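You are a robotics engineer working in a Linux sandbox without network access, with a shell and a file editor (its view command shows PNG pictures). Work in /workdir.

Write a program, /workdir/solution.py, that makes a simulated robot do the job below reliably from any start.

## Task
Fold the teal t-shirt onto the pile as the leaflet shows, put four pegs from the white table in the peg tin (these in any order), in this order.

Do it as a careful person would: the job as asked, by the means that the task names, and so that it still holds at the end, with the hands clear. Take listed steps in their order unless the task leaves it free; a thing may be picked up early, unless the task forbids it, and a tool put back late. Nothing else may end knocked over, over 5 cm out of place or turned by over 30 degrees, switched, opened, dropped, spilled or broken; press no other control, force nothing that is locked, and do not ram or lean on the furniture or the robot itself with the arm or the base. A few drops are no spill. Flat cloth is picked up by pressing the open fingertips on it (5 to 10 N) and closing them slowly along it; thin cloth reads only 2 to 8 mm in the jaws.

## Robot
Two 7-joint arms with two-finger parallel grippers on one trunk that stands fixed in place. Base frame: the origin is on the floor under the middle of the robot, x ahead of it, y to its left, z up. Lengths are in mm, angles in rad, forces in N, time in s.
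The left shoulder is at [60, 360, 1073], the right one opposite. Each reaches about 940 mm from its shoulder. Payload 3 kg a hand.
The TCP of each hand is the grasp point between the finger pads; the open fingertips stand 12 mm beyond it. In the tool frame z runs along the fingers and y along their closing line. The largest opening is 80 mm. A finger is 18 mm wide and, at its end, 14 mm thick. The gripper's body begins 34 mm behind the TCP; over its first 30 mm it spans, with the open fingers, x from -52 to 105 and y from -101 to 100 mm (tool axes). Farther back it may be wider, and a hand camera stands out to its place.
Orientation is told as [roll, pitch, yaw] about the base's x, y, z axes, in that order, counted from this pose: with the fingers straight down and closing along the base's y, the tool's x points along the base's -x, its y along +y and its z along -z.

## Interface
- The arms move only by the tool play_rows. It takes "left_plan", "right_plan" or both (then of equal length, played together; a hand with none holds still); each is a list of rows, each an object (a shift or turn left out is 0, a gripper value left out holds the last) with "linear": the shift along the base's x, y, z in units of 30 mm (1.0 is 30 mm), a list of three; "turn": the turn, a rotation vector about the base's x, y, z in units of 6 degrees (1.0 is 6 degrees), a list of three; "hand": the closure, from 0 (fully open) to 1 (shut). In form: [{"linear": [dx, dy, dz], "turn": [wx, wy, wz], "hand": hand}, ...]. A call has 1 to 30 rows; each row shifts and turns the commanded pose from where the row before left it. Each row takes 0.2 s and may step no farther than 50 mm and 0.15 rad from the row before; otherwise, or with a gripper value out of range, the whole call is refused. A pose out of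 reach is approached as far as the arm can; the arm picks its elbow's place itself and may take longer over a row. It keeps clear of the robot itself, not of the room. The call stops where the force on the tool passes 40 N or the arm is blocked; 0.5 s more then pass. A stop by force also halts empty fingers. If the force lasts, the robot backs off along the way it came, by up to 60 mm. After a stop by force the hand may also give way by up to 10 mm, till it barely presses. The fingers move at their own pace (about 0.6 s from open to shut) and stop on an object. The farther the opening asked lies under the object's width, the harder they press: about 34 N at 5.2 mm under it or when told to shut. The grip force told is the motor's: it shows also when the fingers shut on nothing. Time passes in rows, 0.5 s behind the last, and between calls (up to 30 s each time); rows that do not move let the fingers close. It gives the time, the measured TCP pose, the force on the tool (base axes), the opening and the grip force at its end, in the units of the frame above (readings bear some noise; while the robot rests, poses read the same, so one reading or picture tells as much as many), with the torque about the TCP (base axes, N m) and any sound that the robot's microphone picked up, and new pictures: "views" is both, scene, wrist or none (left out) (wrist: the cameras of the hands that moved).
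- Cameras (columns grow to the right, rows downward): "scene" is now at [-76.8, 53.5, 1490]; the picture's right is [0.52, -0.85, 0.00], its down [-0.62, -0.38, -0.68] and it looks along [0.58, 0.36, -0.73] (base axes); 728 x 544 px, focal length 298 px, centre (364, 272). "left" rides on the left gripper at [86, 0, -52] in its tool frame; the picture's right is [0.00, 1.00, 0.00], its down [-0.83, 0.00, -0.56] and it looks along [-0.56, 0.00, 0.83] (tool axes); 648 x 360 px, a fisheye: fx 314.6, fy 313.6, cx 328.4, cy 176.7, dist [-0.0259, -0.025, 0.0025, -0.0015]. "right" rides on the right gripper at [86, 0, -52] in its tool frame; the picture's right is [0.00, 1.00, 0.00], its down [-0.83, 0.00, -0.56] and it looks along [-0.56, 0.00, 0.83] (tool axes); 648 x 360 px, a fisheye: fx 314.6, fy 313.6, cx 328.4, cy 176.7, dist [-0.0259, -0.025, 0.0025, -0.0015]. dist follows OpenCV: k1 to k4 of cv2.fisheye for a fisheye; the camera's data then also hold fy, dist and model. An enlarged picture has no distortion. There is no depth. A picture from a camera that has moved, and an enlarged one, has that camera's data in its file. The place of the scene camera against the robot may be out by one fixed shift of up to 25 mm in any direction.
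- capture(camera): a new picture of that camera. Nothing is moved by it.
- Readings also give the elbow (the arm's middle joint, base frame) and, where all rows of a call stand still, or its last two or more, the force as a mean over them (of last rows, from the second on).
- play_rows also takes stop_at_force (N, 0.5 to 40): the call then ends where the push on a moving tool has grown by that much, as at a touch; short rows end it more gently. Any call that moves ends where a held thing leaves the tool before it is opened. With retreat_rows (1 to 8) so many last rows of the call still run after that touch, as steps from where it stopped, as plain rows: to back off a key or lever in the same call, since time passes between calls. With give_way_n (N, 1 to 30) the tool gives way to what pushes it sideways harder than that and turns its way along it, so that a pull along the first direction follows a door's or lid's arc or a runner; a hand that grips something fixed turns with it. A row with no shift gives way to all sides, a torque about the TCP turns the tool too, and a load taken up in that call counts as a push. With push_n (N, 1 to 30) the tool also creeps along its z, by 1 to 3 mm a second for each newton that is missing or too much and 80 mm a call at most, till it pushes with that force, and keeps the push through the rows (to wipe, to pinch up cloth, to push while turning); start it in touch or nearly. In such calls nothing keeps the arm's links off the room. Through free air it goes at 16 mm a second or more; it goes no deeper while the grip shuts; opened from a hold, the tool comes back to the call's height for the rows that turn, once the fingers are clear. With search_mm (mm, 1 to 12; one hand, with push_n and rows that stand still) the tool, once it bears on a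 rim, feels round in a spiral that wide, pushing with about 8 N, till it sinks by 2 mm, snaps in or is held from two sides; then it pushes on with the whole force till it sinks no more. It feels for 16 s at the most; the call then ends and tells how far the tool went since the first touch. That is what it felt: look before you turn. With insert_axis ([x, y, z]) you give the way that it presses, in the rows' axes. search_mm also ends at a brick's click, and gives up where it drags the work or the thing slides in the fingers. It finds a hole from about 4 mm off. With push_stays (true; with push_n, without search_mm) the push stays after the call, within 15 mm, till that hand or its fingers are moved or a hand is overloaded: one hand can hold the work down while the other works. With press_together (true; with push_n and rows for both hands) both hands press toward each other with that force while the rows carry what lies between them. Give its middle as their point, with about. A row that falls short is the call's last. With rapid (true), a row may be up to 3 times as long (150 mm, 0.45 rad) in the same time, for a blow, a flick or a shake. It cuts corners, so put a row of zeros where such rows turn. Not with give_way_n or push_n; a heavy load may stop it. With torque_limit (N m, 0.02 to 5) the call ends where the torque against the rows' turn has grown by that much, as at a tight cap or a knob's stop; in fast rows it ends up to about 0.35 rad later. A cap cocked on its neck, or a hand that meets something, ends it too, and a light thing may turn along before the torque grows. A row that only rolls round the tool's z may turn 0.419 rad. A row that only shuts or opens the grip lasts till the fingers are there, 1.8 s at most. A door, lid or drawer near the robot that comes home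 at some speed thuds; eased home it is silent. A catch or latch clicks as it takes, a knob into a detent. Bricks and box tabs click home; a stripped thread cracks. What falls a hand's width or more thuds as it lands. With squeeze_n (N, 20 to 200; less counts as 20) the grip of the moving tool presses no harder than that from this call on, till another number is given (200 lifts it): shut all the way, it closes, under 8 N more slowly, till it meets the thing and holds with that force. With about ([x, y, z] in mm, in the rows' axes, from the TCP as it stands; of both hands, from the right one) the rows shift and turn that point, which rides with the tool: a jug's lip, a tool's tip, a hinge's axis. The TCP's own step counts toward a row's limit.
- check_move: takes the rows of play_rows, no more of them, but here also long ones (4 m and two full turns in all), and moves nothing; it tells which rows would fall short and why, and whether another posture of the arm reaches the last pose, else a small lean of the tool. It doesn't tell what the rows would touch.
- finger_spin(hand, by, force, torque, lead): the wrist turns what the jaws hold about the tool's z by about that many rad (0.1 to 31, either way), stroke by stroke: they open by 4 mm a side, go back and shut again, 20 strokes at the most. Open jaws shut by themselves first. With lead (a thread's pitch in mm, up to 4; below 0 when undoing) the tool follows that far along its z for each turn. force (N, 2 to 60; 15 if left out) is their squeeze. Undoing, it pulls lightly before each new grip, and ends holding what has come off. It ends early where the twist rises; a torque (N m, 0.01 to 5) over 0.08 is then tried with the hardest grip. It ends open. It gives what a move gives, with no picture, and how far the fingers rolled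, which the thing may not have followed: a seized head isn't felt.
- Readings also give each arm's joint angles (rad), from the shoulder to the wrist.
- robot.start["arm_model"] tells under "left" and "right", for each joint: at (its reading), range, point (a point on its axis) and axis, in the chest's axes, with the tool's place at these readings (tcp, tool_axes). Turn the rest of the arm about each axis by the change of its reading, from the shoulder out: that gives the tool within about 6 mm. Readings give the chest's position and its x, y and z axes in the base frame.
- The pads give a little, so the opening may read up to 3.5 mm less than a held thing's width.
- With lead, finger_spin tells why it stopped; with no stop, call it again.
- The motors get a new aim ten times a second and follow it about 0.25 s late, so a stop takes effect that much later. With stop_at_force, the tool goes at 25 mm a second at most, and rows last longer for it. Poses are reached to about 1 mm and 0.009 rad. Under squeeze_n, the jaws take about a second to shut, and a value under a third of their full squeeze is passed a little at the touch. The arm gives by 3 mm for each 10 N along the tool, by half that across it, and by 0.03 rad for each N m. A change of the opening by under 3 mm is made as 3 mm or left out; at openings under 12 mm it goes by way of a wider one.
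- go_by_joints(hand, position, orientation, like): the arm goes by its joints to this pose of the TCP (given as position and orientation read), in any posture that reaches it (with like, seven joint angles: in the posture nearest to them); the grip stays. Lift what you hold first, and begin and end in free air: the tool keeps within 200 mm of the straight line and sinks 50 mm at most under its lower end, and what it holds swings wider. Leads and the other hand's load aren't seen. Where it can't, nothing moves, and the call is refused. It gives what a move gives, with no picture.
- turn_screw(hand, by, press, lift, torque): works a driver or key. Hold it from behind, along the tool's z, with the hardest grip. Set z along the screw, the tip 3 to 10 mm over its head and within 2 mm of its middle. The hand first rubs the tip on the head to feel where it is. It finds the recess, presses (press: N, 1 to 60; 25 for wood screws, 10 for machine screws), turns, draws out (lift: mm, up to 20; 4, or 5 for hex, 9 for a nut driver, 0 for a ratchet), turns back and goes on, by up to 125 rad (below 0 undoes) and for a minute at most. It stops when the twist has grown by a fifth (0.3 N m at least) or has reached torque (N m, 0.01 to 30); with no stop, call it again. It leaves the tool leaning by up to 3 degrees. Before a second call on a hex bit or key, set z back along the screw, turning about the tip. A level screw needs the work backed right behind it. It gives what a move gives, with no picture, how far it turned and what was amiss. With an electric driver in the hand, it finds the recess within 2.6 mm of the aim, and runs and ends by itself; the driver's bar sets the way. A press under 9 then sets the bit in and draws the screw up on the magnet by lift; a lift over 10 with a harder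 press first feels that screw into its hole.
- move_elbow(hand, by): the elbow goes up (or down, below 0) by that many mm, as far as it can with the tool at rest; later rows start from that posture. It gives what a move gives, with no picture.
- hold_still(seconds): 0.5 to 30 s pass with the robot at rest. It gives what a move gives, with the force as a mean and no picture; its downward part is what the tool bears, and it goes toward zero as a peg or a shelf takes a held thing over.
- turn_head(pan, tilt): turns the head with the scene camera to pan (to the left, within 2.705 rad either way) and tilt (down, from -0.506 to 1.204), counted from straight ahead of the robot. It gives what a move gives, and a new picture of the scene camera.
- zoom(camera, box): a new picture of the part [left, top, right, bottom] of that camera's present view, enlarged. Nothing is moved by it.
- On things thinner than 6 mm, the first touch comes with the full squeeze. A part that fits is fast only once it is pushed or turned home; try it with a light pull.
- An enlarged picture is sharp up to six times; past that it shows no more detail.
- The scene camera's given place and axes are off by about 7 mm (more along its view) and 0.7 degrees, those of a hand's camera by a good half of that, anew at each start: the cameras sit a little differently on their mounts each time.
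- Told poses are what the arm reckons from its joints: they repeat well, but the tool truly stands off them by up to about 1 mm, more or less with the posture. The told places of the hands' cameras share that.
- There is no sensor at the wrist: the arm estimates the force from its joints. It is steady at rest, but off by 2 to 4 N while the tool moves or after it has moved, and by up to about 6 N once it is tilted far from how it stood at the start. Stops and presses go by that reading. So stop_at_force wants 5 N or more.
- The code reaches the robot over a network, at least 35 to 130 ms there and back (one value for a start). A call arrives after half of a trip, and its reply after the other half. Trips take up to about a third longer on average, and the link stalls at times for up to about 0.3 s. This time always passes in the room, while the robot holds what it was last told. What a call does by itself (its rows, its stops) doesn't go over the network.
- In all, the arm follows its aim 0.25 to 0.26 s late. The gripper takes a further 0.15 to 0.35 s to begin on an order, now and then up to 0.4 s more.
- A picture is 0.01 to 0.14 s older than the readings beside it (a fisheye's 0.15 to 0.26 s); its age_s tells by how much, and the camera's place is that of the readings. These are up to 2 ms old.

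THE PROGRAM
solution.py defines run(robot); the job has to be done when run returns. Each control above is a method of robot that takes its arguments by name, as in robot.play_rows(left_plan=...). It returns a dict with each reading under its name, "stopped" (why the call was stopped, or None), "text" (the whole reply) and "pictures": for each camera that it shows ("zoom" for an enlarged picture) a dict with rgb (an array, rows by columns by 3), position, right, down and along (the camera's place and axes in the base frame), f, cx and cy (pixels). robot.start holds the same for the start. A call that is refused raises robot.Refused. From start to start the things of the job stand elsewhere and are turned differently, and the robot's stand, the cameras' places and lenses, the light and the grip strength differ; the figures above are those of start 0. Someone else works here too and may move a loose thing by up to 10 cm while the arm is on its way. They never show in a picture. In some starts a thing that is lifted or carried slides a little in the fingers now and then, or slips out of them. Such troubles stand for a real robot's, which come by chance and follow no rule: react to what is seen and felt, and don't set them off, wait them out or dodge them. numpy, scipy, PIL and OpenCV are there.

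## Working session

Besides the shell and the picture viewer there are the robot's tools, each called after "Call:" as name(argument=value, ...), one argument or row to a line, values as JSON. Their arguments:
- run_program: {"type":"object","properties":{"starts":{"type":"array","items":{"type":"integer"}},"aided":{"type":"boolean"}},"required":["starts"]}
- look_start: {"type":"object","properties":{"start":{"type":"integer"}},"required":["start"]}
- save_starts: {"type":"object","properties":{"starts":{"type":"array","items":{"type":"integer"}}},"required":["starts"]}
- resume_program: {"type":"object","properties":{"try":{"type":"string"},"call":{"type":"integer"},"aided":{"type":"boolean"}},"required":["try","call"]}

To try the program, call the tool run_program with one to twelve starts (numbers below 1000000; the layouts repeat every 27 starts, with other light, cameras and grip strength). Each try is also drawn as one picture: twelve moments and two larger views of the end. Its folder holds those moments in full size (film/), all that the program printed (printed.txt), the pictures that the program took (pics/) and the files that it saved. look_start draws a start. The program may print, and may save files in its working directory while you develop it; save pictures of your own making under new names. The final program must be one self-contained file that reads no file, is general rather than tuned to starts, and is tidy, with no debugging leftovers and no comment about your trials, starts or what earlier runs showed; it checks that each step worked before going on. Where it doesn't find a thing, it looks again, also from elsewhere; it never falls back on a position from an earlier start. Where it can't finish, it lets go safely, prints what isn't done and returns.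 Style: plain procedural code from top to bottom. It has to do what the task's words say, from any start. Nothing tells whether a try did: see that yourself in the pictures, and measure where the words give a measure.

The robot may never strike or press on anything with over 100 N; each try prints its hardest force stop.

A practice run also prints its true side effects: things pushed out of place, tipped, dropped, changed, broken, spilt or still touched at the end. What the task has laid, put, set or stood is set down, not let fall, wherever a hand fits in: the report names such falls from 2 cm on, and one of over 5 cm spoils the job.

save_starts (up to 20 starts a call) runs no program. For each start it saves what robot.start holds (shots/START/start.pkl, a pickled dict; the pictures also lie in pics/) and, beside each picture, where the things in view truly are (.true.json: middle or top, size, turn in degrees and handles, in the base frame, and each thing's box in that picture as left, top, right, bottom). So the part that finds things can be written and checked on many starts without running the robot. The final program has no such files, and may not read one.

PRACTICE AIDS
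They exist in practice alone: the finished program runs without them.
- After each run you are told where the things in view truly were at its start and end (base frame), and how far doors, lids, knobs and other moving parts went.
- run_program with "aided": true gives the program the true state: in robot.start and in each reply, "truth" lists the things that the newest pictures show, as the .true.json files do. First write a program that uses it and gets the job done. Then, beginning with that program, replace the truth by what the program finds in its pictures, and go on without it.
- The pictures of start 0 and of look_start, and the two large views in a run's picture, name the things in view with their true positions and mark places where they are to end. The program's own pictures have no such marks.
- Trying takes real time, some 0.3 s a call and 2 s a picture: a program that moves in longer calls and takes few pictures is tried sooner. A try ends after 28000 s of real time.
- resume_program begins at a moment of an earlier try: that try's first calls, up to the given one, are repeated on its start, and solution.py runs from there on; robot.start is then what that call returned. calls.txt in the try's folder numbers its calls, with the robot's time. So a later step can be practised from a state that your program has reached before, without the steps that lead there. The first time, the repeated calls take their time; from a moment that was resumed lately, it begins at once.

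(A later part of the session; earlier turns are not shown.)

```bash
cd /workdir/src; cat 10_motion.py 70_shirt.py 80_fold.py
```

```text
# ---------------------------------------------------------------- geometry

def unit(v):
    return np.asarray(v, float) / (np.linalg.norm(v) + 1e-9)


def heading(degrees):
    return np.array([np.cos(np.radians(degrees)), np.sin(np.radians(degrees))])


def bearing(v):
    return float(np.degrees(np.arctan2(v[1], v[0])))


def wrap(degrees, period=360.0):
    return (degrees + period / 2) % period - period / 2


def leftward(v):
    return np.array([-v[1], v[0]])


def distance(a, b):
    return float(np.linalg.norm(np.asarray(a[:2]) - np.asarray(b[:2])))


# ---------------------------------------------------------------- moving the arms

def call(control, **arguments):
    """Use one control of the robot and keep its readings."""
    reply = getattr(state["robot"], control)(**arguments)
    state["readings"].update(reply)
    return reply


def reading(hand, name):
    return np.array(state["readings"][hand + "_" + name], float)


def has_time(for_seconds=0):
    return state["readings"]["time"] + for_seconds < PATIENCE


def turn_of(pose):
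    return Rotation.from_rotvec([pose[5], -pose[4], 0], degrees=True) * Rotation.from_euler("z", pose[3], degrees=True)


def pose_now(hand):
    """The measured pose, with the yaw counted within the wrist's range."""
    place = reading(hand, "position")
    turn = Rotation.from_euler("xyz", reading(hand, "orientation"))
    fingers = turn.apply([0, 0, -1])
    lean = unit(fingers[:2]) * np.degrees(np.arctan2(np.hypot(*fingers[:2]), -fingers[2]))
    yaw = bearing((turn_of([0, 0, 0, 0, *lean]).inv() * turn).apply([1, 0, 0]))
    middle = bearing(place[:2] - SHOULDER[hand]) - 45 * SIDE[hand]
    return np.array([*place, middle + wrap(yaw - middle), *lean, state["opening"][hand]])


def wrist_distance(hand, place, lean):
    """How far the wrist is from the shoulder with the fingers leaning outward by that angle."""
    cos, sin = heading(lean)
    return np.hypot(distance(place, SHOULDER[hand]) - 207 * sin - 88 * cos, place[2] + 207 * cos - 88 * sin - 1073)


def reaches(hand, xy, lean=0, z=TABLE + TIP):
    return wrist_distance(hand, [xy[0], xy[1], z], lean) < 708 and distance(xy, SHOULDER[hand]) > 270


def in_reach(hand, xy, nearest=330, farthest=785):
    """Which of these places on the table a hand gets to with ease."""
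    gap = np.linalg.norm(np.asarray(xy) - SHOULDER[hand], axis=-1)
    return (gap > nearest) & (gap < farthest)


def both_reach(xy, aside, lean=0):
    """Whether each hand reaches a place that far to its own side of this one."""
    return all(reaches(hand, [xy[0], xy[1] + aside * SIDE[hand]], lean) for hand in HANDS)


def easy_yaw(hand, xy, yaw, period=180.0, then=0.0):
    """The yaw, of those a period apart, that keeps the wrist in its range now and after a further turn."""
    middle = bearing(np.asarray(xy[:2]) - SHOULDER[hand]) - (25 if period < 360 else 45) * SIDE[hand] - then / 2
    return middle + wrap(yaw - middle, period)


def at(xy, z, yaw=np.nan, lean=(0.0, 0.0), opening=np.nan):
    """A waypoint; a yaw or opening that is left out stays as it is."""
    return np.array([xy[0], xy[1], z, yaw, lean[0], lean[1], opening], float)


def with_reach(hand, pose, spare=0):
    """The pose, leaned outward as far as the distance asks, and kept within the wrist's ranges."""
    outward = unit(pose[:2] - SHOULDER[hand])
    lean = pose[4:6] @ outward
    needed = next((a for a in np.arange(lean, 45) if wrist_distance(hand, pose, a) < 706), max(lean, 45))
    needed = min(needed, 13 - spare + 0.072 * (distance(pose, SHOULDER[hand]) - 300) + 0.08 * (pose[2] - 760))
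    middle = bearing(outward) - 45 * SIDE[hand]
    return np.r_[pose[:3], np.clip(pose[3], middle - 158, middle + 158), pose[4:6] + (needed - lean) * outward, pose[6]]


def move(ways, step=45.0, **options):
    """Take the hands through their waypoints together. Tells whether they got to the end."""
    paths = {}
    for hand, way in ways.items():
        paths[hand] = [pose_now(hand)]
        for pose in way:
            paths[hand].append(with_reach(hand, np.where(np.isnan(pose), paths[hand][-1], pose)))
    legs = [np.diff(path, axis=0) for path in paths.values()]
    counts = np.max([np.maximum(np.linalg.norm(d[:, :3], axis=1) / step, np.linalg.norm(d[:, 3:6], axis=1) / 8)
                     for d in legs], axis=0)
    counts = np.maximum(1, np.ceil(counts - 1e-6)).astype(int)
    plans = {}
    for hand, path in paths.items():
        poses = [path[0]]
        for a, b, count in zip(path, path[1:], counts):
            poses += [np.r_[a[:6] + (b - a)[:6] * (i + 1) / count, b[6]] for i in range(count)]
        plans[hand] = [{"linear": ((b - a)[:3] / 30).tolist(),
                        "turn": ((turn_of(b) * turn_of(a).inv()).as_rotvec(degrees=True) / 6).tolist(),
                        "hand": float(1 - b[6] / 80)} for a, b in zip(poses, poses[1:])]
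    for first in range(0, counts.sum(), 30):
        reply = call("play_rows", **{hand + "_plan": plan[first:first + 30] for hand, plan in plans.items()}, **options)
        for hand, plan in plans.items():
            state["opening"][hand] = 80 * (1 - plan[first:first + 30][-1]["hand"])
        if reply["stopped"] or any("out of reach" in key for key in reply):
            return False
    return True


def set_jaws(hands, opening, **options):
    call("play_rows", **{hand + "_plan": [{"hand": 1 - opening / 80}] for hand in hands}, **options)
    state["opening"].update({hand: opening for hand in hands})


def raised(hand, z):
    """The waypoint straight above the hand."""
    pose = pose_now(hand)
    pose[2] = max(pose[2], z)
    return pose


def rest_pose(hand):
    return at([390, 600 * SIDE[hand]], 1100, 0)


def park(*hands):
    """Lift the hands, swing them out of the scene camera's view, and set the elbows upright again."""
    hands = [hand for hand in hands if distance(pose_now(hand), rest_pose(hand)) > 5]
    if hands:
        move({hand: [raised(hand, 900), rest_pose(hand)] for hand in hands})
    for hand in hands:
        if np.abs(reading(hand, "joint angles") - REST_JOINTS).max() > 0.3:
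            try:
                call("go_by_joints", hand=hand, position=rest_pose(hand)[:3].tolist(), orientation=[0, 0, 0], like=REST_JOINTS)
            except state["robot"].Refused:
                call("move_elbow", hand=hand, by=200)

# ---------------------------------------------------------------- seeing the shirt

def shirt_mask(picture, z=TABLE + 3):
    """The part of the table's map that the shirt covers; what hangs over the edge is counted as if it lay flat."""
    over = np.maximum(0, (state["edge"] - MAP) @ state["inward"] - 10) * (picture["camera"] == "scene")
    seen = colours(picture, MAP + 0.6 * over[..., None] * state["inward"], z - 0.85 * over)
    teal = opened(seen["teal"] & ~state["leaflet"] & ~on_table(MAP, 620), 1)
    flower = gap_to(closed(opened(seen["cream"], 2) & on_table(MAP) & (gap_to(teal) < 40), 14)) < 6
    parts = blobs(closed(teal | flower, 1), 300)
    parts = [part for part in parts if np.count_nonzero(part & teal) > 0.5 * np.count_nonzero(part)]
    state["peg_gap"] = gap_to(opened(seen["brown"], 1) & usable(MAP) & (gap_to(flower) > 10))
    state["flower"] = flower
    return ndimage.binary_fill_holes(parts[0]) if parts else np.zeros_like(teal)


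def look_at_shirt(hands=HANDS):
    """The shirt's mask from the scene camera, with these hands out of the way; else it is sought from above."""
    park(*hands)
    rough = MAP[shirt_mask(photo("scene"))]
    if not len(rough) and hands == HANDS:
        rough = np.concatenate([MAP[shirt_mask(picture)] for picture in views_from_above()])
    if len(rough):
        mask = shirt_mask(scene_photo((rough.min(0) + rough.max(0)) / 2, np.ptp(rough, axis=0).max() / 2 + 50))
        if mask.any():
            return mask
    raise GiveUp("the shirt is not in view")


def laid(shape, points):
    """Where points of the shirt's pattern lie for a shape: [x, y, collar's direction]."""
    return shape[:2] + (np.asarray(points, float) - [225, 0]) @ [heading(shape[2]), heading(shape[2] + 90)]


def fit_flat(mask):
    """The flat shape with its collar toward the robot that holds the mask, and the share of it that is bare."""
    middle = MAP[mask].mean(0)
    xy = grid(middle, 330, 2)
    seen, top = on_map(mask, xy), on_table(xy, -10)

    def misfit(shape):
        corners = ((xy[0, 0] - laid(shape, SHIRT))[:, ::-1] * 8).astype(np.int32)
        pattern = cv2.fillPoly(np.zeros(seen.shape, np.uint8), [corners], 1, shift=4) > 0
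        return np.sum(top * ((pattern & ~seen) + 2 * (seen & ~pattern))) / np.count_nonzero(pattern)

    start = np.r_[middle, 180]
    fit = minimize(misfit, start, method="Nelder-Mead", options={"initial_simplex": start + np.eye(4, 3) * 8})
    return fit.x, fit.fun


def straight_hem(mask):
    """The corners, each with its outward direction, of the nearest square end that is as wide as the hem."""
    outline = max(cv2.findContours(opened(mask, 3).astype(np.uint8), cv2.RETR_EXTERNAL, cv2.CHAIN_APPROX_NONE)[0], key=len)
    columns, rows = cv2.approxPolyDP(outline, 6 / MAP_STEP, True)[:, 0].T
    inside = [(along, depth) for along in range(-125, 126, 25) for depth in (18, 50, 90)]
    outside = [(along, -26) for along in range(-150, 151, 25)] + [(along, depth) for along in (-185, 185) for depth in (0, 45, 90)]
    found = []
    for a in MAP[rows, columns]:
        for b in MAP[rows, columns]:
            axes = np.array([unit(b - a), leftward(unit(b - a))])
            if (275 < distance(a, b) < 335 and on_map(mask, (a + b) / 2 + inside @ axes).all()
                    and not on_map(mask, (a + b) / 2 + outside @ axes).any()):
                found.append((a[0] + b[0] - 4 * distance(a, b), [(a, unit([-1, -1] @ axes)), (b, unit([1, -1] @ axes))]))
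    return min(found, key=lambda end: end[0])[1] if found else None


def in_pattern(shape, mask):
    """The mask's points counted from the flat shape's hem toward its collar, and from its middle line."""
    return (MAP[mask] - shape[:2]) @ np.array([heading(shape[2]), heading(shape[2] + 90)]).T + [225, 0]


def best_bite(hand, mask, near, outward, yaw, window, inset):
    """The place near a corner, farthest in its outward direction, at which both fingertips come down on cloth."""
    xy = grid(near, window, 2.0).reshape(-1, 2)
    fits = (np.linalg.norm(xy - near, axis=1) < window) & (on_map(state["peg_gap"], xy) > 32) & on_table(xy, 12)
    fits &= in_reach(hand, xy, 280, 845) & ~within(xy, state["tin"], TIN, 28) & ~within(xy, state["pile"], PILE, 28)
    for offset in np.array([(0, 0), (1, 0), (-1, 0), (0, 1), (0, -1)]) * inset:
        fits &= on_map(mask, xy + offset @ [heading(yaw), heading(yaw + 90)])
    return xy[fits][np.argmax(xy[fits] @ outward)] if fits.any() else None


def flower_shows(x, y, z):
    """Whether the flower faces the robot on the shirt that hangs by its hem from this place."""
    patch = grid([z - 300, y], 70, 2.0)
    picture = scene_photo([x, y], 220, z - 280)
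    seen = colours(picture, np.stack([np.full(patch.shape[:2], x), patch[..., 1]], -1), patch[..., 0])
    return np.mean(seen["cream"] | seen["brown"] | seen["red"]) > 0.06


def free_tips(mask):
    """Of a shirt laid out by two corners: the tip that hung lowest and the corner farther from it, with their outward directions."""
    points = MAP[opened(mask, 4)]
    if len(points) * MAP_STEP ** 2 < 70000:
        return None
    held = np.array([points[np.argmax(points @ heading(way))] for way in (50, -50)])
    lengths = np.linalg.norm(points[:, None] - held, axis=2)
    tip = points[np.argmax(lengths.sum(1))]
    corner = max(held, key=lambda place: distance(place, tip))
    if not on_table(tip, -10):
        return None
    return [(tip, unit(unit(tip - held[0]) + unit(tip - held[1]))), (corner, unit(corner - points.mean(0)))]

# ---------------------------------------------------------------- smoothing and folding the shirt

def on_side(shape, hand, points):
    """Where points of the pattern lie on that hand's side of the flat shirt."""
    return laid(shape, np.array(points) * [1, -SIDE[hand]])


def brush_sleeve(hand, shape):
    """Hold the shirt down with the other hand and brush a sleeve outward with the open fingertips."""
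    other = HANDS[hand == "left"]
    start, end = on_side(shape, hand, [(330, 110), (275, 275)])
    hold, way = on_side(shape, other, (290, 90)), bearing(end - start)
    end = next((place for place in np.linspace(end, start, 20) if on_map(state["clear"], place) > 42), start)
    yaws = easy_yaw(hand, start, way + 180, 360), -90 * SIDE[other]
    ways = {hand: [at(start, z, yaws[0], opening=50) for z in (860, TABLE + 40, TABLE + 18)],
            other: [at(hold, z, yaws[1], opening=50) for z in (860, TABLE + 30, TABLE + TIP + 1)]}
    move({name: [raised(name, 860)] + poses[:2] for name, poses in ways.items()})
    move({name: poses[2:] for name, poses in ways.items()}, step=8)
    move({hand: [at(end, TABLE + 18)]}, step=15)
    move({name: [raised(name, 860)] for name in HANDS})


def brush_hem(shape):
    """Brush the hem outward with both hands, in case a strip of it lies folded back."""
    def over(hand, along, z):
        end = on_side(shape, hand, (-15, 124))
        far = not reaches(hand, end)
        yaw = bearing(end - SHOULDER[hand]) if far else wrap(shape[2] - 180)
        return at(on_side(shape, hand, (along, 124)), TABLE + z + 3 * far, yaw, opening=52)

    move({hand: [raised(hand, 860), over(hand, 75, 120), over(hand, 75, 40), over(hand, 65, 20)] for hand in HANDS})
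    move({hand: [over(hand, along, 20) for along in (35, 10, -15)] for hand in HANDS}, step=12)
    move({hand: [raised(hand, 860)] for hand in HANDS})


def smooth():
    """Brush the hem and the sleeves flat. Gives the shirt's shape if it then lies open and face down."""
    for attempt in range(4):
        mask = look_at_shirt()
        shape, bare = fit_flat(mask)
        sleeve = [(265, 190), (290, 205), (315, 225), (335, 225), (350, 200)]
        rolled = [hand for hand in HANDS if not on_map(mask, on_side(shape, hand, sleeve)).all()]
        note(mask, shape, 100 * bare, ''.join(h[0] for h in rolled), hemline(shape, mask))
        if bare > 0.17 or np.count_nonzero(state["flower"] & mask) > 500:
            return None
        if attempt == 0 and bare > 0.045:
            brush_hem(shape)
        elif rolled and attempt < 3:
            for hand in rolled:
                brush_sleeve(hand, shape)
        else:
            body = laid(shape, [(along, across) for along in (18, 120, 240) for across in (-140, 0, 140)])
            return shape if bare < 0.1 and on_map(mask, body).all() else None


def arc(start, end, height, count=8):
    """Poses that carry a flap over from one pose to another."""
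    poses = []
    for angle in np.linspace(0, np.pi, count + 1)[1:]:
        pose = start + (end - start) * (1 - np.cos(angle)) / 2
        pose[2] += height * np.sin(angle)
        poses.append(pose)
    return poses


def turn_in(hand, shape, point, outward, short, drop):
    """Take the corner of the shirt near a point of the pattern and lay it over the side's fold line."""
    corner, farther = on_side(shape, hand, [point, np.add(point, outward)])
    across = heading(shape[2] - 90 * SIDE[hand])
    if not take_corner(hand, corner, unit(farther - corner), shape[2] - 180, 10, 110):
        return False
    start = pose_now(hand)
    reach, along = (start[:2] - shape[:2]) @ across, (start[:2] - shape[:2]) @ heading(shape[2]) + 225
    landing = np.clip(along + 30, point[0], 365) if point[0] > 120 else along if 18 < along < 120 else point[0]
    end = at(on_side(shape, hand, (landing, 180 - reach + short)), TABLE + drop, start[3], opening=0)
    log('flap', reach - 90, along)
    held = move({hand: arc(start, end, 0.6 * (reach - 90))}, step=20) and holds_cloth(hand)
    set_jaws([hand], 26)
    move({hand: [at(end[:2] - 15 * across, end[2] + 25), at(end, 880)]}, step=25)
    return held


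def side_lines(shape, mask):
    """How far the shirt reaches from its middle line to the right hand's side and to the left, from hem to shoulder."""
    points = in_pattern(shape, mask)
    bands = [points[np.abs(points[:, 0] - along) < 15, 1] for along in range(30, 400, 30)]
    return {hand: np.array([(-SIDE[hand] * band).max(initial=0) for band in bands]) for hand in HANDS}


def fold_sides(shape):
    """Fold the wearer's left side and sleeve in, then the right. Tells whether an even strip is left."""
    for hand in ("right", "left"):
        hem, sleeve = ((12, 145), (-0.6, 1), 8, 32), ((330, 225), (0.4, 1), 2, 40)
        turn_in(hand, shape, *hem)
        for attempt in range(4):
            mask = look_at_shirt()
            lines = side_lines(shape, mask)
            note(mask, shape, lines[hand][::2].astype(int))
            if attempt == 3 or lines[hand].max() < 115:
                break
            turn_in(hand, shape, *(sleeve if lines[hand][7:].max() > 150 else hem))
        if lines[hand].max() > 125:
            return False
    width = lines["left"] + lines["right"]
    log('width', width.astype(int))
    return 145 < width.min() and width.max() < 204


def close_pair(middle, z, way, lean=0.0, apart=12.0, gap=PAIR_GAP, toe=0.0):
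    """Poses for both hands side by side, leaning forward by that angle, and apart to clear each other.
    Toed forward by an angle, they reach farther with the fingertips still level."""
    yaws = {hand: way - (90 - toe) * SIDE[hand] for hand in HANDS}
    return {hand: at(middle + SIDE[hand] * gap / 2 * heading(way + 90), z, yaw,
                     lean * heading(way) + (apart + 0.4 * toe) * heading(yaw)) for hand, yaw in yaws.items()}


def end_of(mask, way, aside=55):
    """The middle of the folded shirt's end that faces this way, with its edge read that far to either side."""
    axes = np.array([heading(way), heading(way + 90)])
    points = MAP[mask] @ axes.T
    across = np.percentile(points[np.abs(points[:, 0] - points[:, 0].max() + 50) < 20, 1], [0.5, 99.5]).mean()
    ends = [points[np.abs(points[:, 1] - across - offset) < 6, 0].max(initial=-np.inf) for offset in (-aside, aside)]
    return np.array([max(min(ends), points[:, 0].max() - 30), across]) @ axes


def bring_together(place, way):
    """Bring both hands over a place, ready to go down side by side."""
    move({hand: [raised(hand, 900), pose] for hand, pose in close_pair(place, 900, way, gap=240).items()})
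    move({hand: [pose] for hand, pose in close_pair(place, 850, way).items()}, step=15)


def slide_shirt(place, way, z, shift):
    """Press the open fingertips of both hands on the shirt and slide it over the table."""
    def over(share, height):
        poses = close_pair(place + share * np.asarray(shift), z + height, way)
        return {hand: [np.r_[pose[:6], 32]] for hand, pose in poses.items()}

    bring_together(place, way)
    move(over(0, 30), step=30)
    if move(over(0, 0), step=6, stop_at_force=25):
        move(over(1, 0), step=10)
    move({hand: [raised(hand, 880)] for hand in HANDS}, step=30)


def take_end(bites, way, opening):
    """Pinch an end of the folded shirt with both hands side by side, in the first of these pairs of poses that gives a hold."""
    for poses in bites:
        bring_together((poses["left"][:2] + poses["right"][:2]) / 2, way)
        if pinch(poses, opening):
            return True
        let_go(*HANDS, opening=opening)
    return False


def draw_within_reach(way, toe):
    """Slide the strip toward the robot till both hands can pinch its hem, clear of the leaflet. Gives the hem's middle."""
    def free(place):
        sides = place + np.outer([-90, 90], heading(way + 90))
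        return both_reach(place - 16 * heading(way), PAIR_GAP / 2, 5 + toe / 2) and on_map(state["leaflet_gap"], sides).min() > 42 - toe / 2

    for _ in range(3):
        hem = end_of(look_at_shirt(), way)
        too_far = next((back for back in range(0, 200, 5) if free(hem - back * heading(way))), 200)
        if too_far == 0:
            break
        log('slide back', too_far, hem)
        place = hem - (hem[0] - edge_at(hem[1]) - too_far - 50) * heading(way)
        slide_shirt(place, way, TABLE + 16, -(too_far + 8) * heading(way))
    return hem


def fold_hem(way):
    """Fold the hem up to the collar, first lifting it high enough to draw the collar well onto the table."""
    toe = 30 * (edge_at(state["hem"][1]) > 460)
    along, hem = heading(way), draw_within_reach(way, toe)
    if not take_end([close_pair(hem - depth * along, TABLE + 14, way, toe=toe) for depth in (16, 24, 30)], way, 28):
        return False
    overhang = edge_at(hem[1]) - (hem - 444 * along)[0]
    height = np.clip(85 + overhang / 0.85, 70, 260)
    if not move_pair([close_pair(hem, TABLE + z, way, 15 - toe / 3, toe=toe) for z in (60, height)], 25):
        return False
    mask = shirt_mask(scene_photo(hem - 260 * along, 240))
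    collar = end_of(mask, way + 180) if mask.any() else hem - 444 * along
    note(mask, 0, overhang, collar[0] - edge_at(collar[1]), pts=[collar])
    starts = close_pair(collar + 428 * along, TABLE + 29, way, toe=toe)
    ends = close_pair(collar + (48 + toe / 3) * along, TABLE + 50, way, 20 - toe / 2, toe=toe)
    arcs = [dict(zip(HANDS, poses)) for poses in zip(*(arc(starts[hand], ends[hand], 135, 10) for hand in HANDS))]
    held = move_pair([poses for poses in arcs if (hem - poses["left"][:2]) @ along > 40], 25)
    let_go(*HANDS, opening=34)
    mask = look_at_shirt()
    points = MAP[mask] @ np.array([along, leftward(along)]).T
    length, width = np.ptp(np.percentile(points, [1, 99], axis=0), axis=0)
    note(mask, 0, length, width, MAP[mask][:, 0].min() - edge_at(hem[1]))
    return held and 195 < length < 255 and 150 < width < 205


def fold():
    """Spread the shirt and fold it, afresh if a step goes wrong. Gives the direction from its collar to its fold."""
    while has_time():
        clear_pegs(work_area() | pile_area())
        shape = smooth() if spread() else None
        if shape is not None and fold_sides(shape) and fold_hem(wrap(shape[2] - 180)):
            return wrap(shape[2] - 180)
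        put_down()
    raise GiveUp("it would not lie flat for folding")
```

View /tmp/t.png

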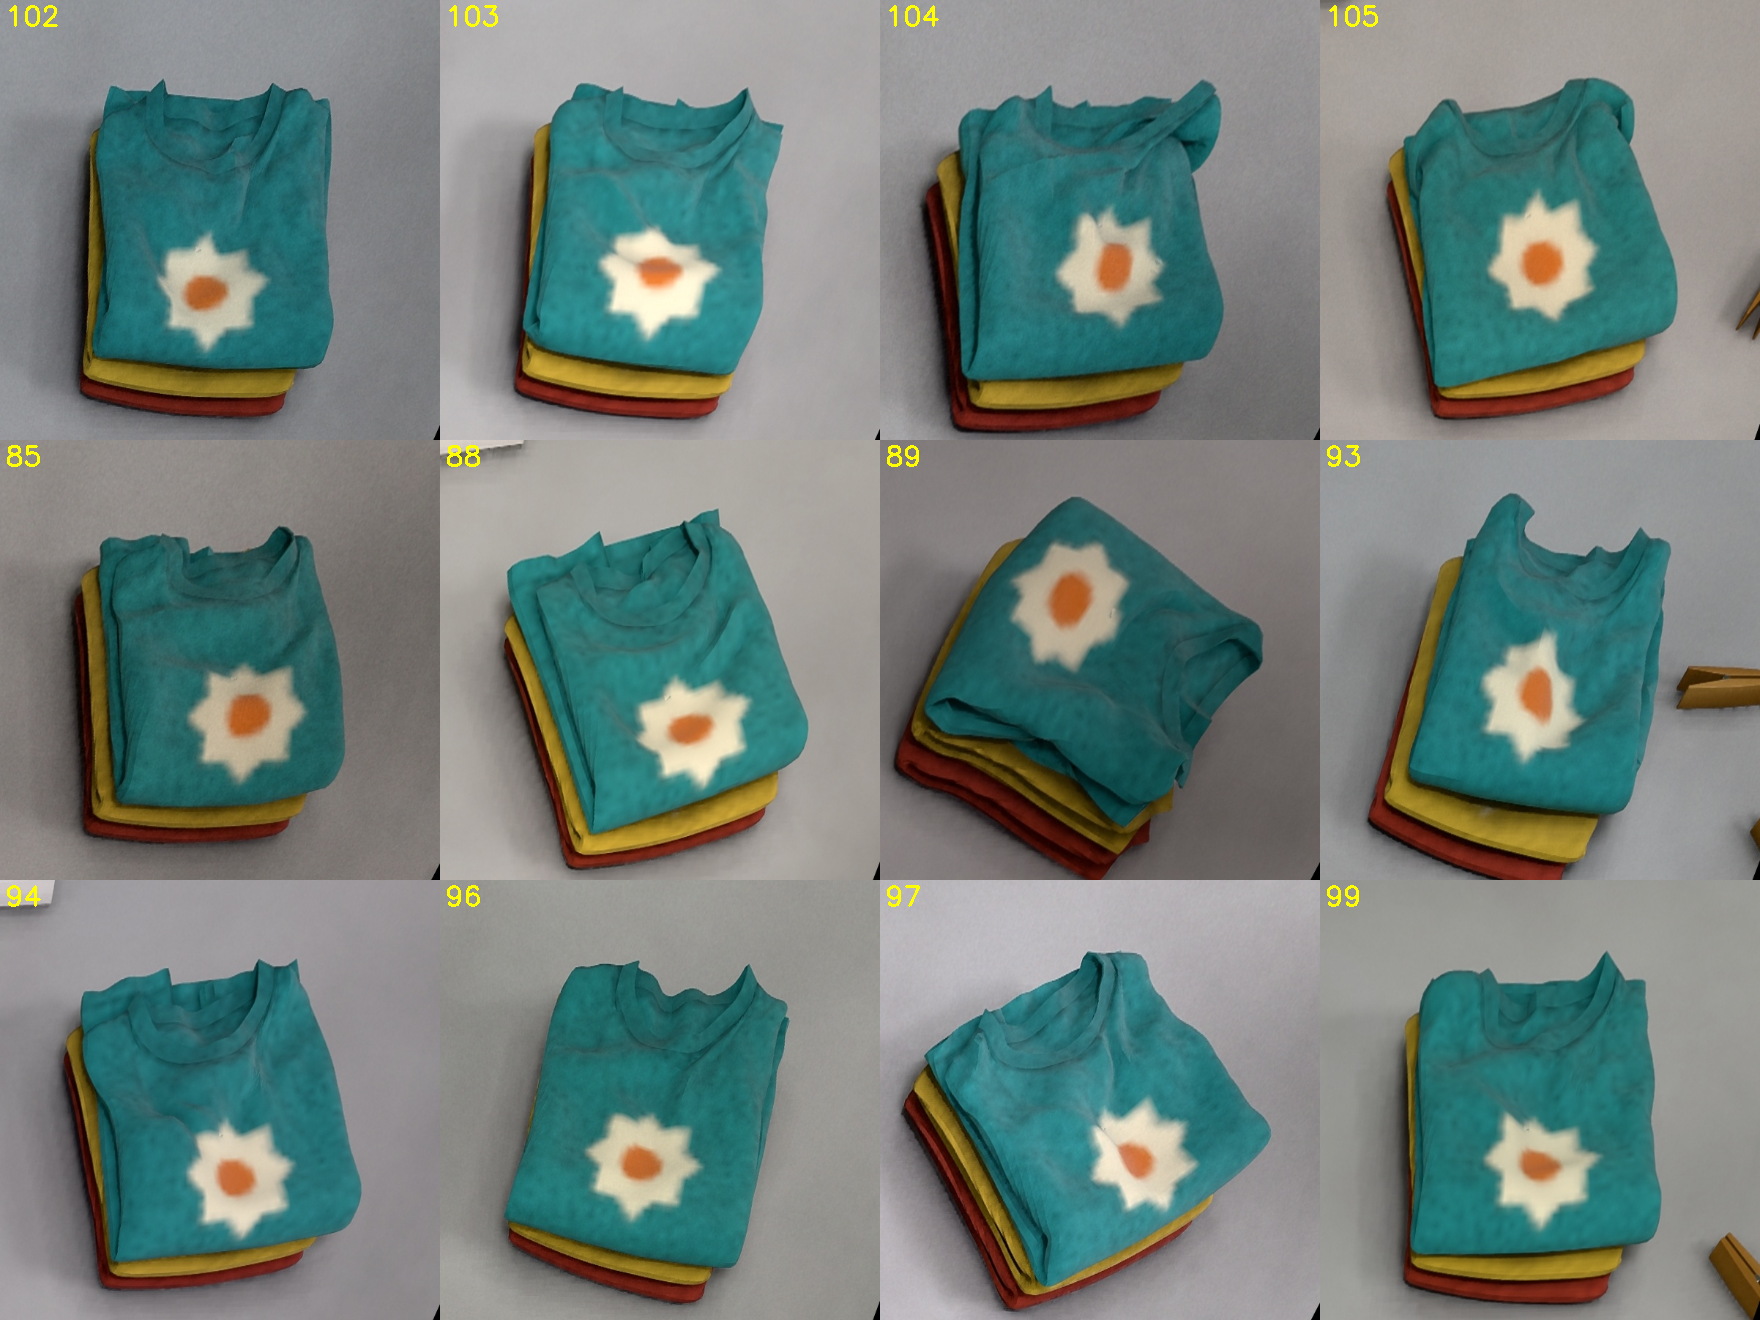

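```bash
cd /workdir; grep -nE "^\[(17[89][0-9]|18[0-9][0-9]|19[0-3][0-9])s" runs/061_start104/log.txt | cut -c1-220 | head -70; cat src/75_spread.py
```

```text
762:[1781s 5158r] #980 r [684, -93, 1034, 187, 12, 1] F[0.9, -1.8, 1.2] o30.0 g0.0 J[-0.3, 0.4, 0.8, 1.8, -0.5, 0.9, -2.6] 
763:[1786s 5162r] #982 r [388, -600, 1101, -1, 0, 0] F[1.4, -0.3, 0.4] o30.0 g0.1 
764:[1788s 5163r] NOTE 47 None
765:[1788s 5163r] ONPILE edges [-9.0, 6.0, -10.0, -5.6] bulges [4.0, 4.0, 0.0, 2.6] askew 4.4 bare 7.9 creased 5.2 blunt 9.9 flower 4491
766:[1788s 5163r] MISFIT 104.9
767:[1793s 5166r] #986 r [647, -60, 821, -84, 2, -20] F[2.6, -0.9, 1.2] o79.6 g0.0 
768:[1796s 5168r] #987 r [647, -60, 758, -84, 2, -20] F[1.2, -1.9, 2.0] o79.6 g0.0 
769:[1802s 5206r] #988 r [708, -313, 758, -83, 2, -20] F[1.9, -0.5, 0.5] o79.6 g0.1 
770:[1806s 5226r] #989 r [738, -434, 757, -82, 3, -20] F[2.0, 0.7, 2.1] o79.4 g0.1 
771:[1808s 5228r] #990 r [733, -404, 900, -82, 0, 0] F[1.9, -0.9, -0.5] o79.6 g0.1 
772:[1811s 5230r] #991 r [390, -599, 1100, 0, 0, 0] F[1.3, -0.9, 0.5] o79.6 g0.1 J[0.1, -0.6, -0.7, 2.4, -0.4, 1.2, -0.3] 
773:[1813s 5232r] PILE 270 [708.5, -554.6] 2.0 []
774:[1817s 5235r] #994 r [714, -692, 822, 92, 0, 20] F[0.2, -0.9, 2.9] o79.6 g0.0 
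775:[1820s 5236r] #995 r [712, -692, 757, 92, 0, 20] F[0.2, 0.1, 1.5] o79.6 g0.1 
776:[1822s 5238r] #996 r [717, -650, 757, 94, -2, 20] F[0.3, -1.7, 0.5] o79.6 g0.0 
777:[1825s 5240r] #997 r [719, -681, 900, 93, 0, 0] F[1.2, -1.9, 1.3] o79.6 g0.1 
778:[1829s 5243r] #998 r [391, -600, 1101, 0, 0, 0] F[1.0, -0.8, 0.8] o79.6 g0.0 
779:[1829s 5244r] PILE 90 [708.3, -554.5] 2.0 []
780:[1834s 5247r] #1000 r [713, -690, 820, 92, -1, 20] F[0.2, -0.9, 0.2] o79.6 g0.1 
781:[1837s 5249r] #1001 r [713, -691, 758, 92, -1, 20] F[0.2, -1.2, 1.3] o79.6 g0.1 
782:[1839s 5250r] #1002 r [717, -649, 758, 93, -1, 20] F[0.7, -0.7, 0.4] o79.6 g0.1 
783:[1841s 5253r] #1003 r [718, -680, 900, 93, 0, 0] F[2.1, -0.9, 0.8] o79.6 g0.0 
784:[1845s 5255r] #1004 r [390, -599, 1100, 0, 0, 0] F[1.1, -1.7, 0.9] o79.6 g0.1 
785:[1845s 5256r] PILE 90 [708.2, -554.5] 2.0 []
786:[1849s 5258r] #1006 r [712, -692, 819, 92, -1, 20] F[0.4, -1.8, 0.6] o79.6 g0.0 
787:[1852s 5260r] #1007 r [714, -690, 758, 92, 0, 20] F[0.6, -1.2, -0.4] o79.6 g0.0 
788:[1854s 5262r] #1008 r [717, -650, 758, 93, -1, 20] F[1.3, -0.3, 0.4] o79.6 g0.0 
789:[1857s 5264r] #1009 r [718, -680, 899, 93, 0, 0] F[2.7, -0.6, 0.3] o79.6 g0.0 
790:[1860s 5267r] #1010 r [389, -599, 1101, 0, 0, 0] F[2.0, -0.4, 0.2] o79.6 g0.0 
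791:[1860s 5268r] PILE 90 [708.3, -554.5] 2.0 []
792:[1864s 5270r] #1012 r [714, -692, 820, 92, -1, 20] F[0.3, -2.0, 0.8] o79.6 g0.0 
793:[1867s 5272r] #1013 r [714, -692, 758, 92, -1, 20] F[0.9, -0.7, 2.0] o79.6 g0.1 
794:[1870s 5273r] #1014 r [717, -649, 757, 93, -1, 20] F[1.1, -0.9, 0.4] o79.6 g0.0 
795:[1872s 5275r] #1015 r [719, -678, 901, 93, 0, 0] F[1.8, 0.1, 1.1] o79.6 g0.1 
796:[1876s 5277r] #1016 r [390, -601, 1099, 0, 0, 0] F[1.6, -1.2, 0.4] o79.6 g0.2 
797:[1876s 5278r] PILE 90 [708.6, -554.6] 2.0 []
798:[1880s 5281r] #1018 r [713, -692, 820, 92, -1, 20] F[0.7, -0.5, 0.8] o79.6 g0.0 
799:[1884s 5283r] #1019 r [713, -691, 759, 92, -1, 20] F[1.3, -0.5, 1.1] o79.6 g0.0 
800:[1886s 5285r] #1020 r [717, -650, 756, 94, -1, 20] F[0.9, -0.4, 1.0] o79.6 g0.0 
801:[1889s 5287r] #1021 r [719, -680, 901, 94, 0, 0] F[1.1, -1.1, 0.5] o79.6 g0.0 
802:[1893s 5289r] #1022 r [391, -600, 1100, 0, 0, 0] F[2.0, -0.7, 1.1] o79.6 g0.1 
803:[1893s 5290r] PILE 90 [708.3, -554.5] 2.0 []
804:[1897s 5293r] #1024 r [712, -692, 821, 92, -1, 20] F[0.3, -1.3, 0.3] o79.6 g0.0 
805:[1900s 5295r] #1025 r [713, -691, 757, 92, -1, 20] F[0.5, -1.3, 1.7] o79.6 g0.0 
806:[1902s 5296r] #1026 r [716, -650, 758, 93, -1, 20] F[1.8, -2.4, 1.4] o79.6 g0.1 
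807:[1904s 5297r] #1027 r [719, -680, 899, 93, -1, 0] F[2.4, -1.8, -0.6] o79.6 g0.0 
808:[1907s 5299r] #1028 r [389, -599, 1101, 0, 0, 0] F[1.7, -1.3, 1.5] o79.6 g0.1 
809:[1907s 5301r] PILE 90 [708.2, -554.3] 2.0 []
810:[1910s 5303r] #1030 r [553, -560, 820, 2, 20, 1] F[1.7, -1.8, 1.0] o79.6 g0.0 
811:[1913s 5305r] #1031 r [553, -559, 758, 2, 20, 1] F[1.0, -1.0, 1.5] o79.6 g0.0 
812:[1915s 5315r] #1032 r [626, -557, 758, 7, 20, 2] F[-0.8, -0.7, 1.6] o79.6 g0.1 
813:[1917s 5318r] #1033 r [596, -561, 900, 7, 0, 0] F[1.3, -1.0, 1.6] o79.6 g0.1 
814:[1920s 5319r] #1034 r [391, -600, 1100, 0, 0, 0] F[1.8, -1.5, 0.1] o79.6 g0.0 
815:[1920s 5320r] PILE 0 [754.0, -553.1] 5.0 []
816:[1920s 5320r] AFTER shirt_onto_pile hem [862.0, 0.0] edge [527.0, 0.0] home [751.5, -541.1] 8.0 pile [754.0, -553.1] 5.0
817:[1920s 5321r] NOTE 48 None
818:[1920s 5321r] DUMP state.pkl 1036
819:[1923s 5326r] #1041 l [767, 470, 881, 7, 0, 0] F[1.6, -2.5, 1.7] o80.0 g0.0 
820:[1925s 5327r] #1043 l [772, 470, 790, 9, 19, 3] F[1.2, -1.2, 1.0] o40.1 g0.1 
821:[1927s 5328r] #1044 l [772, 471, 756, 9, 19, 3] F[1.7, -2.6, 3.0] o40.1 g0.1 
822:[1928s 5329r] #1045 l [772, 471, 756, 9, 19, 3] F[1.9, -2.7, 2.9] o16.0 g23.1 
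823:[1929s 5330r] #1046 l [772, 471, 798, 9, 19, 3] F[1.1, -1.9, 0.1] o16.0 g23.2 
824:[1931s 5332r] #1047 l [903, 340, 811, 0, 19, 0] F[1.2, -0.7, 0.8] o16.0 g22.7 
825:[1934s 5335r] #1048 l [902, 340, 760, 0, 20, 0] F[1.4, -2.2, 3.5] o16.0 g23.0 
826:[1935s 5336r] #1049 l [902, 340, 759, 0, 20, 0] F[1.6, -2.4, 1.8] o29.8 g0.0 
827:[1936s 5336r] #1050 l [902, 341, 830, 0, 20, 0] F[2.7, -2.2, 2.3] o29.8 g0.1 

# ---------------------------------------------------------------- taking hold of cloth

def holds_cloth(hand):
    return state["opening"][hand] == 0 and 0.8 < reading(hand, "opening") < 12


def pinch(bites, opening=28):
    """Press the open fingertips on the cloth at these poses, shut them and lift a little."""
    def above(height, jaws=np.nan):
        return {hand: [np.r_[pose[:2], pose[2] + height, pose[3:6], jaws]] for hand, pose in bites.items()}

    bites = {hand: with_reach(hand, pose) for hand, pose in bites.items()}
    move({hand: above(70, opening)[hand] + above(32)[hand] for hand in bites})
    if move(above(0), step=6, stop_at_force=25):
        set_jaws(bites, 0, squeeze_n=200)
    move(above(15), step=15)
    return all(holds_cloth(hand) for hand in bites)


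def let_go(*hands, opening=32):
    """Open the hands where they are and lift them."""
    set_jaws(hands, opening)
    move({hand: [raised(hand, 880)] for hand in hands}, step=35)


def take_corner(hand, corner, outward, yaw, inset=9, window=90):
    """Find a corner of the shirt again with the hand's camera, and pinch it that far inside its edge."""
    far, ahead = not reaches(hand, corner), unit(corner - SHOULDER[hand])
    yaw = easy_yaw(hand, corner, bearing(ahead) if far or on_map(state["leaflet_gap"], corner) < 45 < abs(wrap(yaw)) else yaw, 360)
    for again in range(3):
        move({hand: [raised(hand, 880), at(corner - 70 * far * ahead, 880, yaw, opening=28)]})
        corner = best_bite(hand, shirt_mask(photo(hand)), corner, outward, yaw, window, (11 + 4 * again, inset + 2 * again))
        if corner is None:
            return False
        if pinch({hand: at(corner, TABLE + TIP - min(again, 1), yaw)}, max(inset, 11) + 13 + 3 * again):
            return True
        let_go(hand)
    return False


def take_pair(corners, inset):
    """Pinch two corners, each given with its outward direction: the left one with the left hand.
    A corner out of its hand's reach is only drawn nearer."""
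    corners = dict(zip(HANDS, sorted(corners, key=lambda corner: -corner[0][1])))
    for hand, (corner, outward) in corners.items():
        if not reaches(hand, corner - (10 + 3 * inset) * outward, 22):
            nearer = HANDS[int(corner[1] < 0)]
            if take_corner(nearer, corner, outward, bearing(-outward), window=130):
                goal = state["hem"] + [-220, 120 * SIDE[hand]]
                move({nearer: [raised(nearer, 800), at(goal, 800), at(goal, 775)]}, step=30)
            return False
    first, second = sorted(HANDS, key=lambda hand: corners[hand][0][0])
    return take_in_turn(first, corners[first], second, corners[second], inset)


def take_in_turn(first, near, second, far, inset, slack=0):
    """Pinch the nearer corner, draw it aside if it is in the other arm's way, and pinch the farther one, which turns after it."""
    line = near[0] - far[0]
    if not take_corner(first, *near, bearing(-line), inset):
        return False
    aside = 90 * SIDE[first] + np.clip(wrap(bearing(line) - 90 * SIDE[first]), -55, 55)
    turn = wrap(aside - bearing(line))
    if abs(turn) > 3:
        place = far[0] + (np.linalg.norm(line) + slack - 30) * heading(aside)
        move({first: [at(place, TABLE + 45, easy_yaw(first, place, aside + 180, 360))]}, step=25)
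    corner, outward = far[0] + abs(turn) / 2 * heading(aside), heading(bearing(far[1]) + 0.9 * turn)
    return take_corner(second, corner, outward, aside, inset) and holds_cloth(first)


# ---------------------------------------------------------------- spreading the shirt

def choose_work_place():
    """Find where the spread shirt's hem can lie: clear of the other things, within reach of both hands,
    and so far out that the shoulders lie on the table."""
    things = within(MAP, state["tin"], TIN) | within(MAP, state["pile"], PILE, 8)
    state["clear"] = gap_to(things | (state["leaflet_gap"] < 8))
    options = [(edge_at(y) + depth, y) for depth in range(200, 451, 5) for y in range(-200, 201, 10)]
    options = np.array([place for place in options if both_reach(np.add(place, [-12, 0]), 10, 40)])
    if abs(bearing(state["inward"])) > 12 or not len(options):
        raise GiveUp("no part of the table is within reach of both hands")
    room, (x, y) = on_map(state["clear"], options[:, None] - SHIRT).min(1), options.T
    strain = np.maximum(0, np.hypot(x - 60, np.abs(y) + 300) - 805)
    score = 3 * np.minimum(room, 18) + 0.2 * np.minimum(room, 45) + 0.5 * np.minimum(x - edge_at(y), 400) + 0.1 * x
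    state["hem"] = options[np.argmax(score - 0.3 * strain - 0.04 * np.abs(y))]


def work_area():
    return (np.abs(MAP[..., 1] - state["hem"][1]) < 330) & (MAP[..., 0] < state["hem"][0] + 100)


def pair(x, z, width, way=90.0, y=None):
    """The two hands' poses on a line through the work place, the left hand toward that direction."""
    middle = np.array([x, state["hem"][1] if y is None else y])
    return {hand: at(middle + SIDE[hand] * width / 2 * heading(way), z, way - 90 - 90 * SIDE[hand]) for hand in HANDS}


def move_pair(waypoints, step):
    """Take both hands through these pairs of poses. Tells whether they got there and still hold the shirt."""
    arrived = move({hand: [poses[hand] for poses in waypoints] for hand in HANDS}, step)
    return arrived and all(holds_cloth(hand) for hand in HANDS)


def trail(hand):
    """Lift the shirt clear of the table by one hand, and lay it out in a line toward that hand's side."""
    side, y = SIDE[hand], state["hem"][1]
    lanes = edge_at(y) + np.arange(150, 40, -10)
    line = np.stack([np.zeros(12), np.linspace(y - 260, y + 260, 12)], -1)
    x = max(lanes, key=lambda lane: min(90, on_map(state["clear"], line + [lane, 0]).min()))
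    start = pose_now(hand)
    move({hand: [raised(hand, 1000), at((start[:2] + [x, y]) / 2, 1300, -90 * side)]}, step=40)
    other = HANDS[hand == "left"]
    if holds_cloth(hand):
        move({hand: [at([x, y + 330 * side], 1300)]}, step=35)
        clear_pegs(work_area(), [other])
        move({hand: [at([x, y - 230 * side], 1300), at([x, y + 270 * side], 815)]}, step=35)
    return holds_cloth(hand)


def take_ends(mask):
    """Get two ends of a crumpled shirt: a tip of it, and then the tip that trails farthest behind that one."""
    points = MAP[mask]
    hands = [hand for hand in HANDS if in_reach(hand, points.mean(0), 270, 740)]
    hand = hands[state["steps"].count("ends") // 3 % len(hands)] if hands else HANDS[int(points[:, 1].mean() < 0)]
    other = HANDS[hand == "left"]
    outward = heading((160 - 55 * (len(state["steps"]) - 1)) * SIDE[hand])
    tip = best_bite(hand, mask, points.mean(0), outward, bearing(-outward), 300, (11, 16))
    if tip is None or not take_corner(hand, tip, outward, bearing(-outward), 16) or not trail(hand):
        return False
    points = MAP[look_at_shirt([other]) & on_table(MAP) & in_reach(other, MAP, 280, 860)]
    if not len(points):
        return False
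    offsets = points - pose_now(hand)[:2]
    farthest = np.argmax(np.linalg.norm(offsets, axis=1))
    outward = unit(offsets[farthest])
    return take_corner(other, points[farthest], outward, bearing(-outward), 16) and holds_cloth(hand)


def hang(z, widest):
    """Lift the shirt by both hands and draw it taut between them. Gives their distance, or None if it is lost."""
    width = min(distance(pose_now("left"), pose_now("right")) - 10, widest)
    x = edge_at(state["hem"][1]) + 120
    if not move_pair([{hand: raised(hand, 800) for hand in HANDS}, pair(x + 40, 950, width), pair(x, z, width)], 35):
        return None
    slack = reading("right", "ft_force")[1] - reading("left", "ft_force")[1]
    while width < widest:
        width = min(width + 20, widest)
        if not move_pair([pair(x, z, width)], 10):
            return None
        if reading("right", "ft_force")[1] - reading("left", "ft_force")[1] > slack + 8:
            return width - 15
    return width


def lay(length, width):
    """Draw the hanging shirt over the table's edge, so that it comes to lie flat, and let it go."""
    edge, (x, y) = edge_at(state["hem"][1]), state["hem"]
    last = width
    while last > 290 and on_map(state["clear"], [[x, y + last / 2], [x, y - last / 2]]).min() < 25:
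        last -= 10
    top = TABLE + length
    held = move_pair([pair(edge - 35, top + 10, width), pair(edge - 40, top - 140, width), pair(edge + 15, top - 190, width),
                      pair(edge + 0.38 * (x - edge), (top + TABLE) / 2 - 35, width), pair(x - 140, 870, width),
                      pair(x - 25, 803, last), pair(x - 15, 785, last)], 25)
    if held:
        let_go(*HANDS)
    return held


def swap_hands(width):
    """Lay the hem down pointing away from the robot and take it again the other way round."""
    edge = edge_at(state["hem"][1])
    length = min(width, 775 - edge - 45)
    x, way = min(edge + 200, 775 - length / 2), 75 + length / 3
    y = next(y for y in np.arange(state["hem"][1] + 150, -400, -10) if reaches("right", [x + length / 2, y], 18))
    if not move_pair([pair(x, 1250, length, way - 40, y - 300), pair(x, 900, length, way - 20, y - 130),
                      pair(x, 775, length, way, y)], 30):
        return False
    near, far = (pose_now(hand)[:2] + [0, 15] for hand in HANDS)
    let_go(*HANDS)
    park(*HANDS)
    return take_in_turn("right", (near, heading(way - 45)), "left", (far, heading(way - 135)), HEM_BITE, width - length)


def spread_by_hem():
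    """With both hem corners in the hands, lay the shirt face down with its collar toward the robot."""
    width = hang(1200, 315)
    if width and flower_shows(*(pose_now("left")[:3] + pose_now("right")[:3]) / 2):
        width = hang(1200, 315) if swap_hands(width) else None
    return bool(width) and lay(450, width)


def put_down():
    """Lower whatever the hands still hold onto the work place and let it go."""
    for hand in HANDS:
        if holds_cloth(hand) and "hem" in state:
            place = [edge_at(state["hem"][1]) + 180, state["hem"][1] + 150 * SIDE[hand]]
            move({hand: [at(place, max(pose_now(hand)[2], 820)), at(place, 820)]}, step=35)
        if state["opening"][hand] == 0:
            let_go(hand)
        park(hand)


def draw_onto_table(corners):
    """Press the fingertips on each corner that lies at the table's edge or over it, and slide it farther in.
    Tells whether there was one."""
    drawn = False
    for hand, (corner, outward) in zip(HANDS, sorted(corners, key=lambda corner: -corner[0][1])):
        if not on_table(corner, 7):
            start = corner - 50 * outward
            start[0] = max(start[0], edge_at(start[1]) + 25)
            end = start + [edge_at(corner[1]) + 35 - corner[0], 0]
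            move({hand: [raised(hand, 880), at(start, 880, easy_yaw(hand, start, 0), opening=28), at(start, TABLE + 30)]})
            move({hand: [at(start, TABLE + TIP + 1)]}, step=6, stop_at_force=25)
            move({hand: [at(end, TABLE + TIP + 1), at(end, TABLE + 40)]}, step=10)
            park(hand)
            drawn = True
    return drawn


def spread():
    """Take the next step toward an open shirt, but no step three times running.
    Tells whether the shirt has been laid out by its hem."""
    mask, steps = look_at_shirt(), state["steps"]
    hem = straight_hem(mask) if steps[-2:] != ["hem"] * 2 else None
    if hem and draw_onto_table(hem):
        note(mask, 0, 'drawn', pts=[c[0] + [i, j] for c in hem for i in (-3, 0, 3) for j in (-3, 0, 3)])
        mask = look_at_shirt()
        hem = straight_hem(mask)
    tips = free_tips(mask) if not hem and steps[-2:] != ["tips"] * 2 else None
    steps.append("hem" if hem else "tips" if tips else "ends")
    note(mask, 0, steps[-1], pts=[c[0] + [i, j] for c in hem or tips or [] for i in (-3, 0, 3) for j in (-3, 0, 3)])
    if hem:
        if take_pair(hem, HEM_BITE) and spread_by_hem():
            return True
    elif take_pair(tips, 9) if tips else take_ends(mask):
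        width = hang(1100, 520)
        if width:
            lay(335, width)
    put_down()
    return False
```

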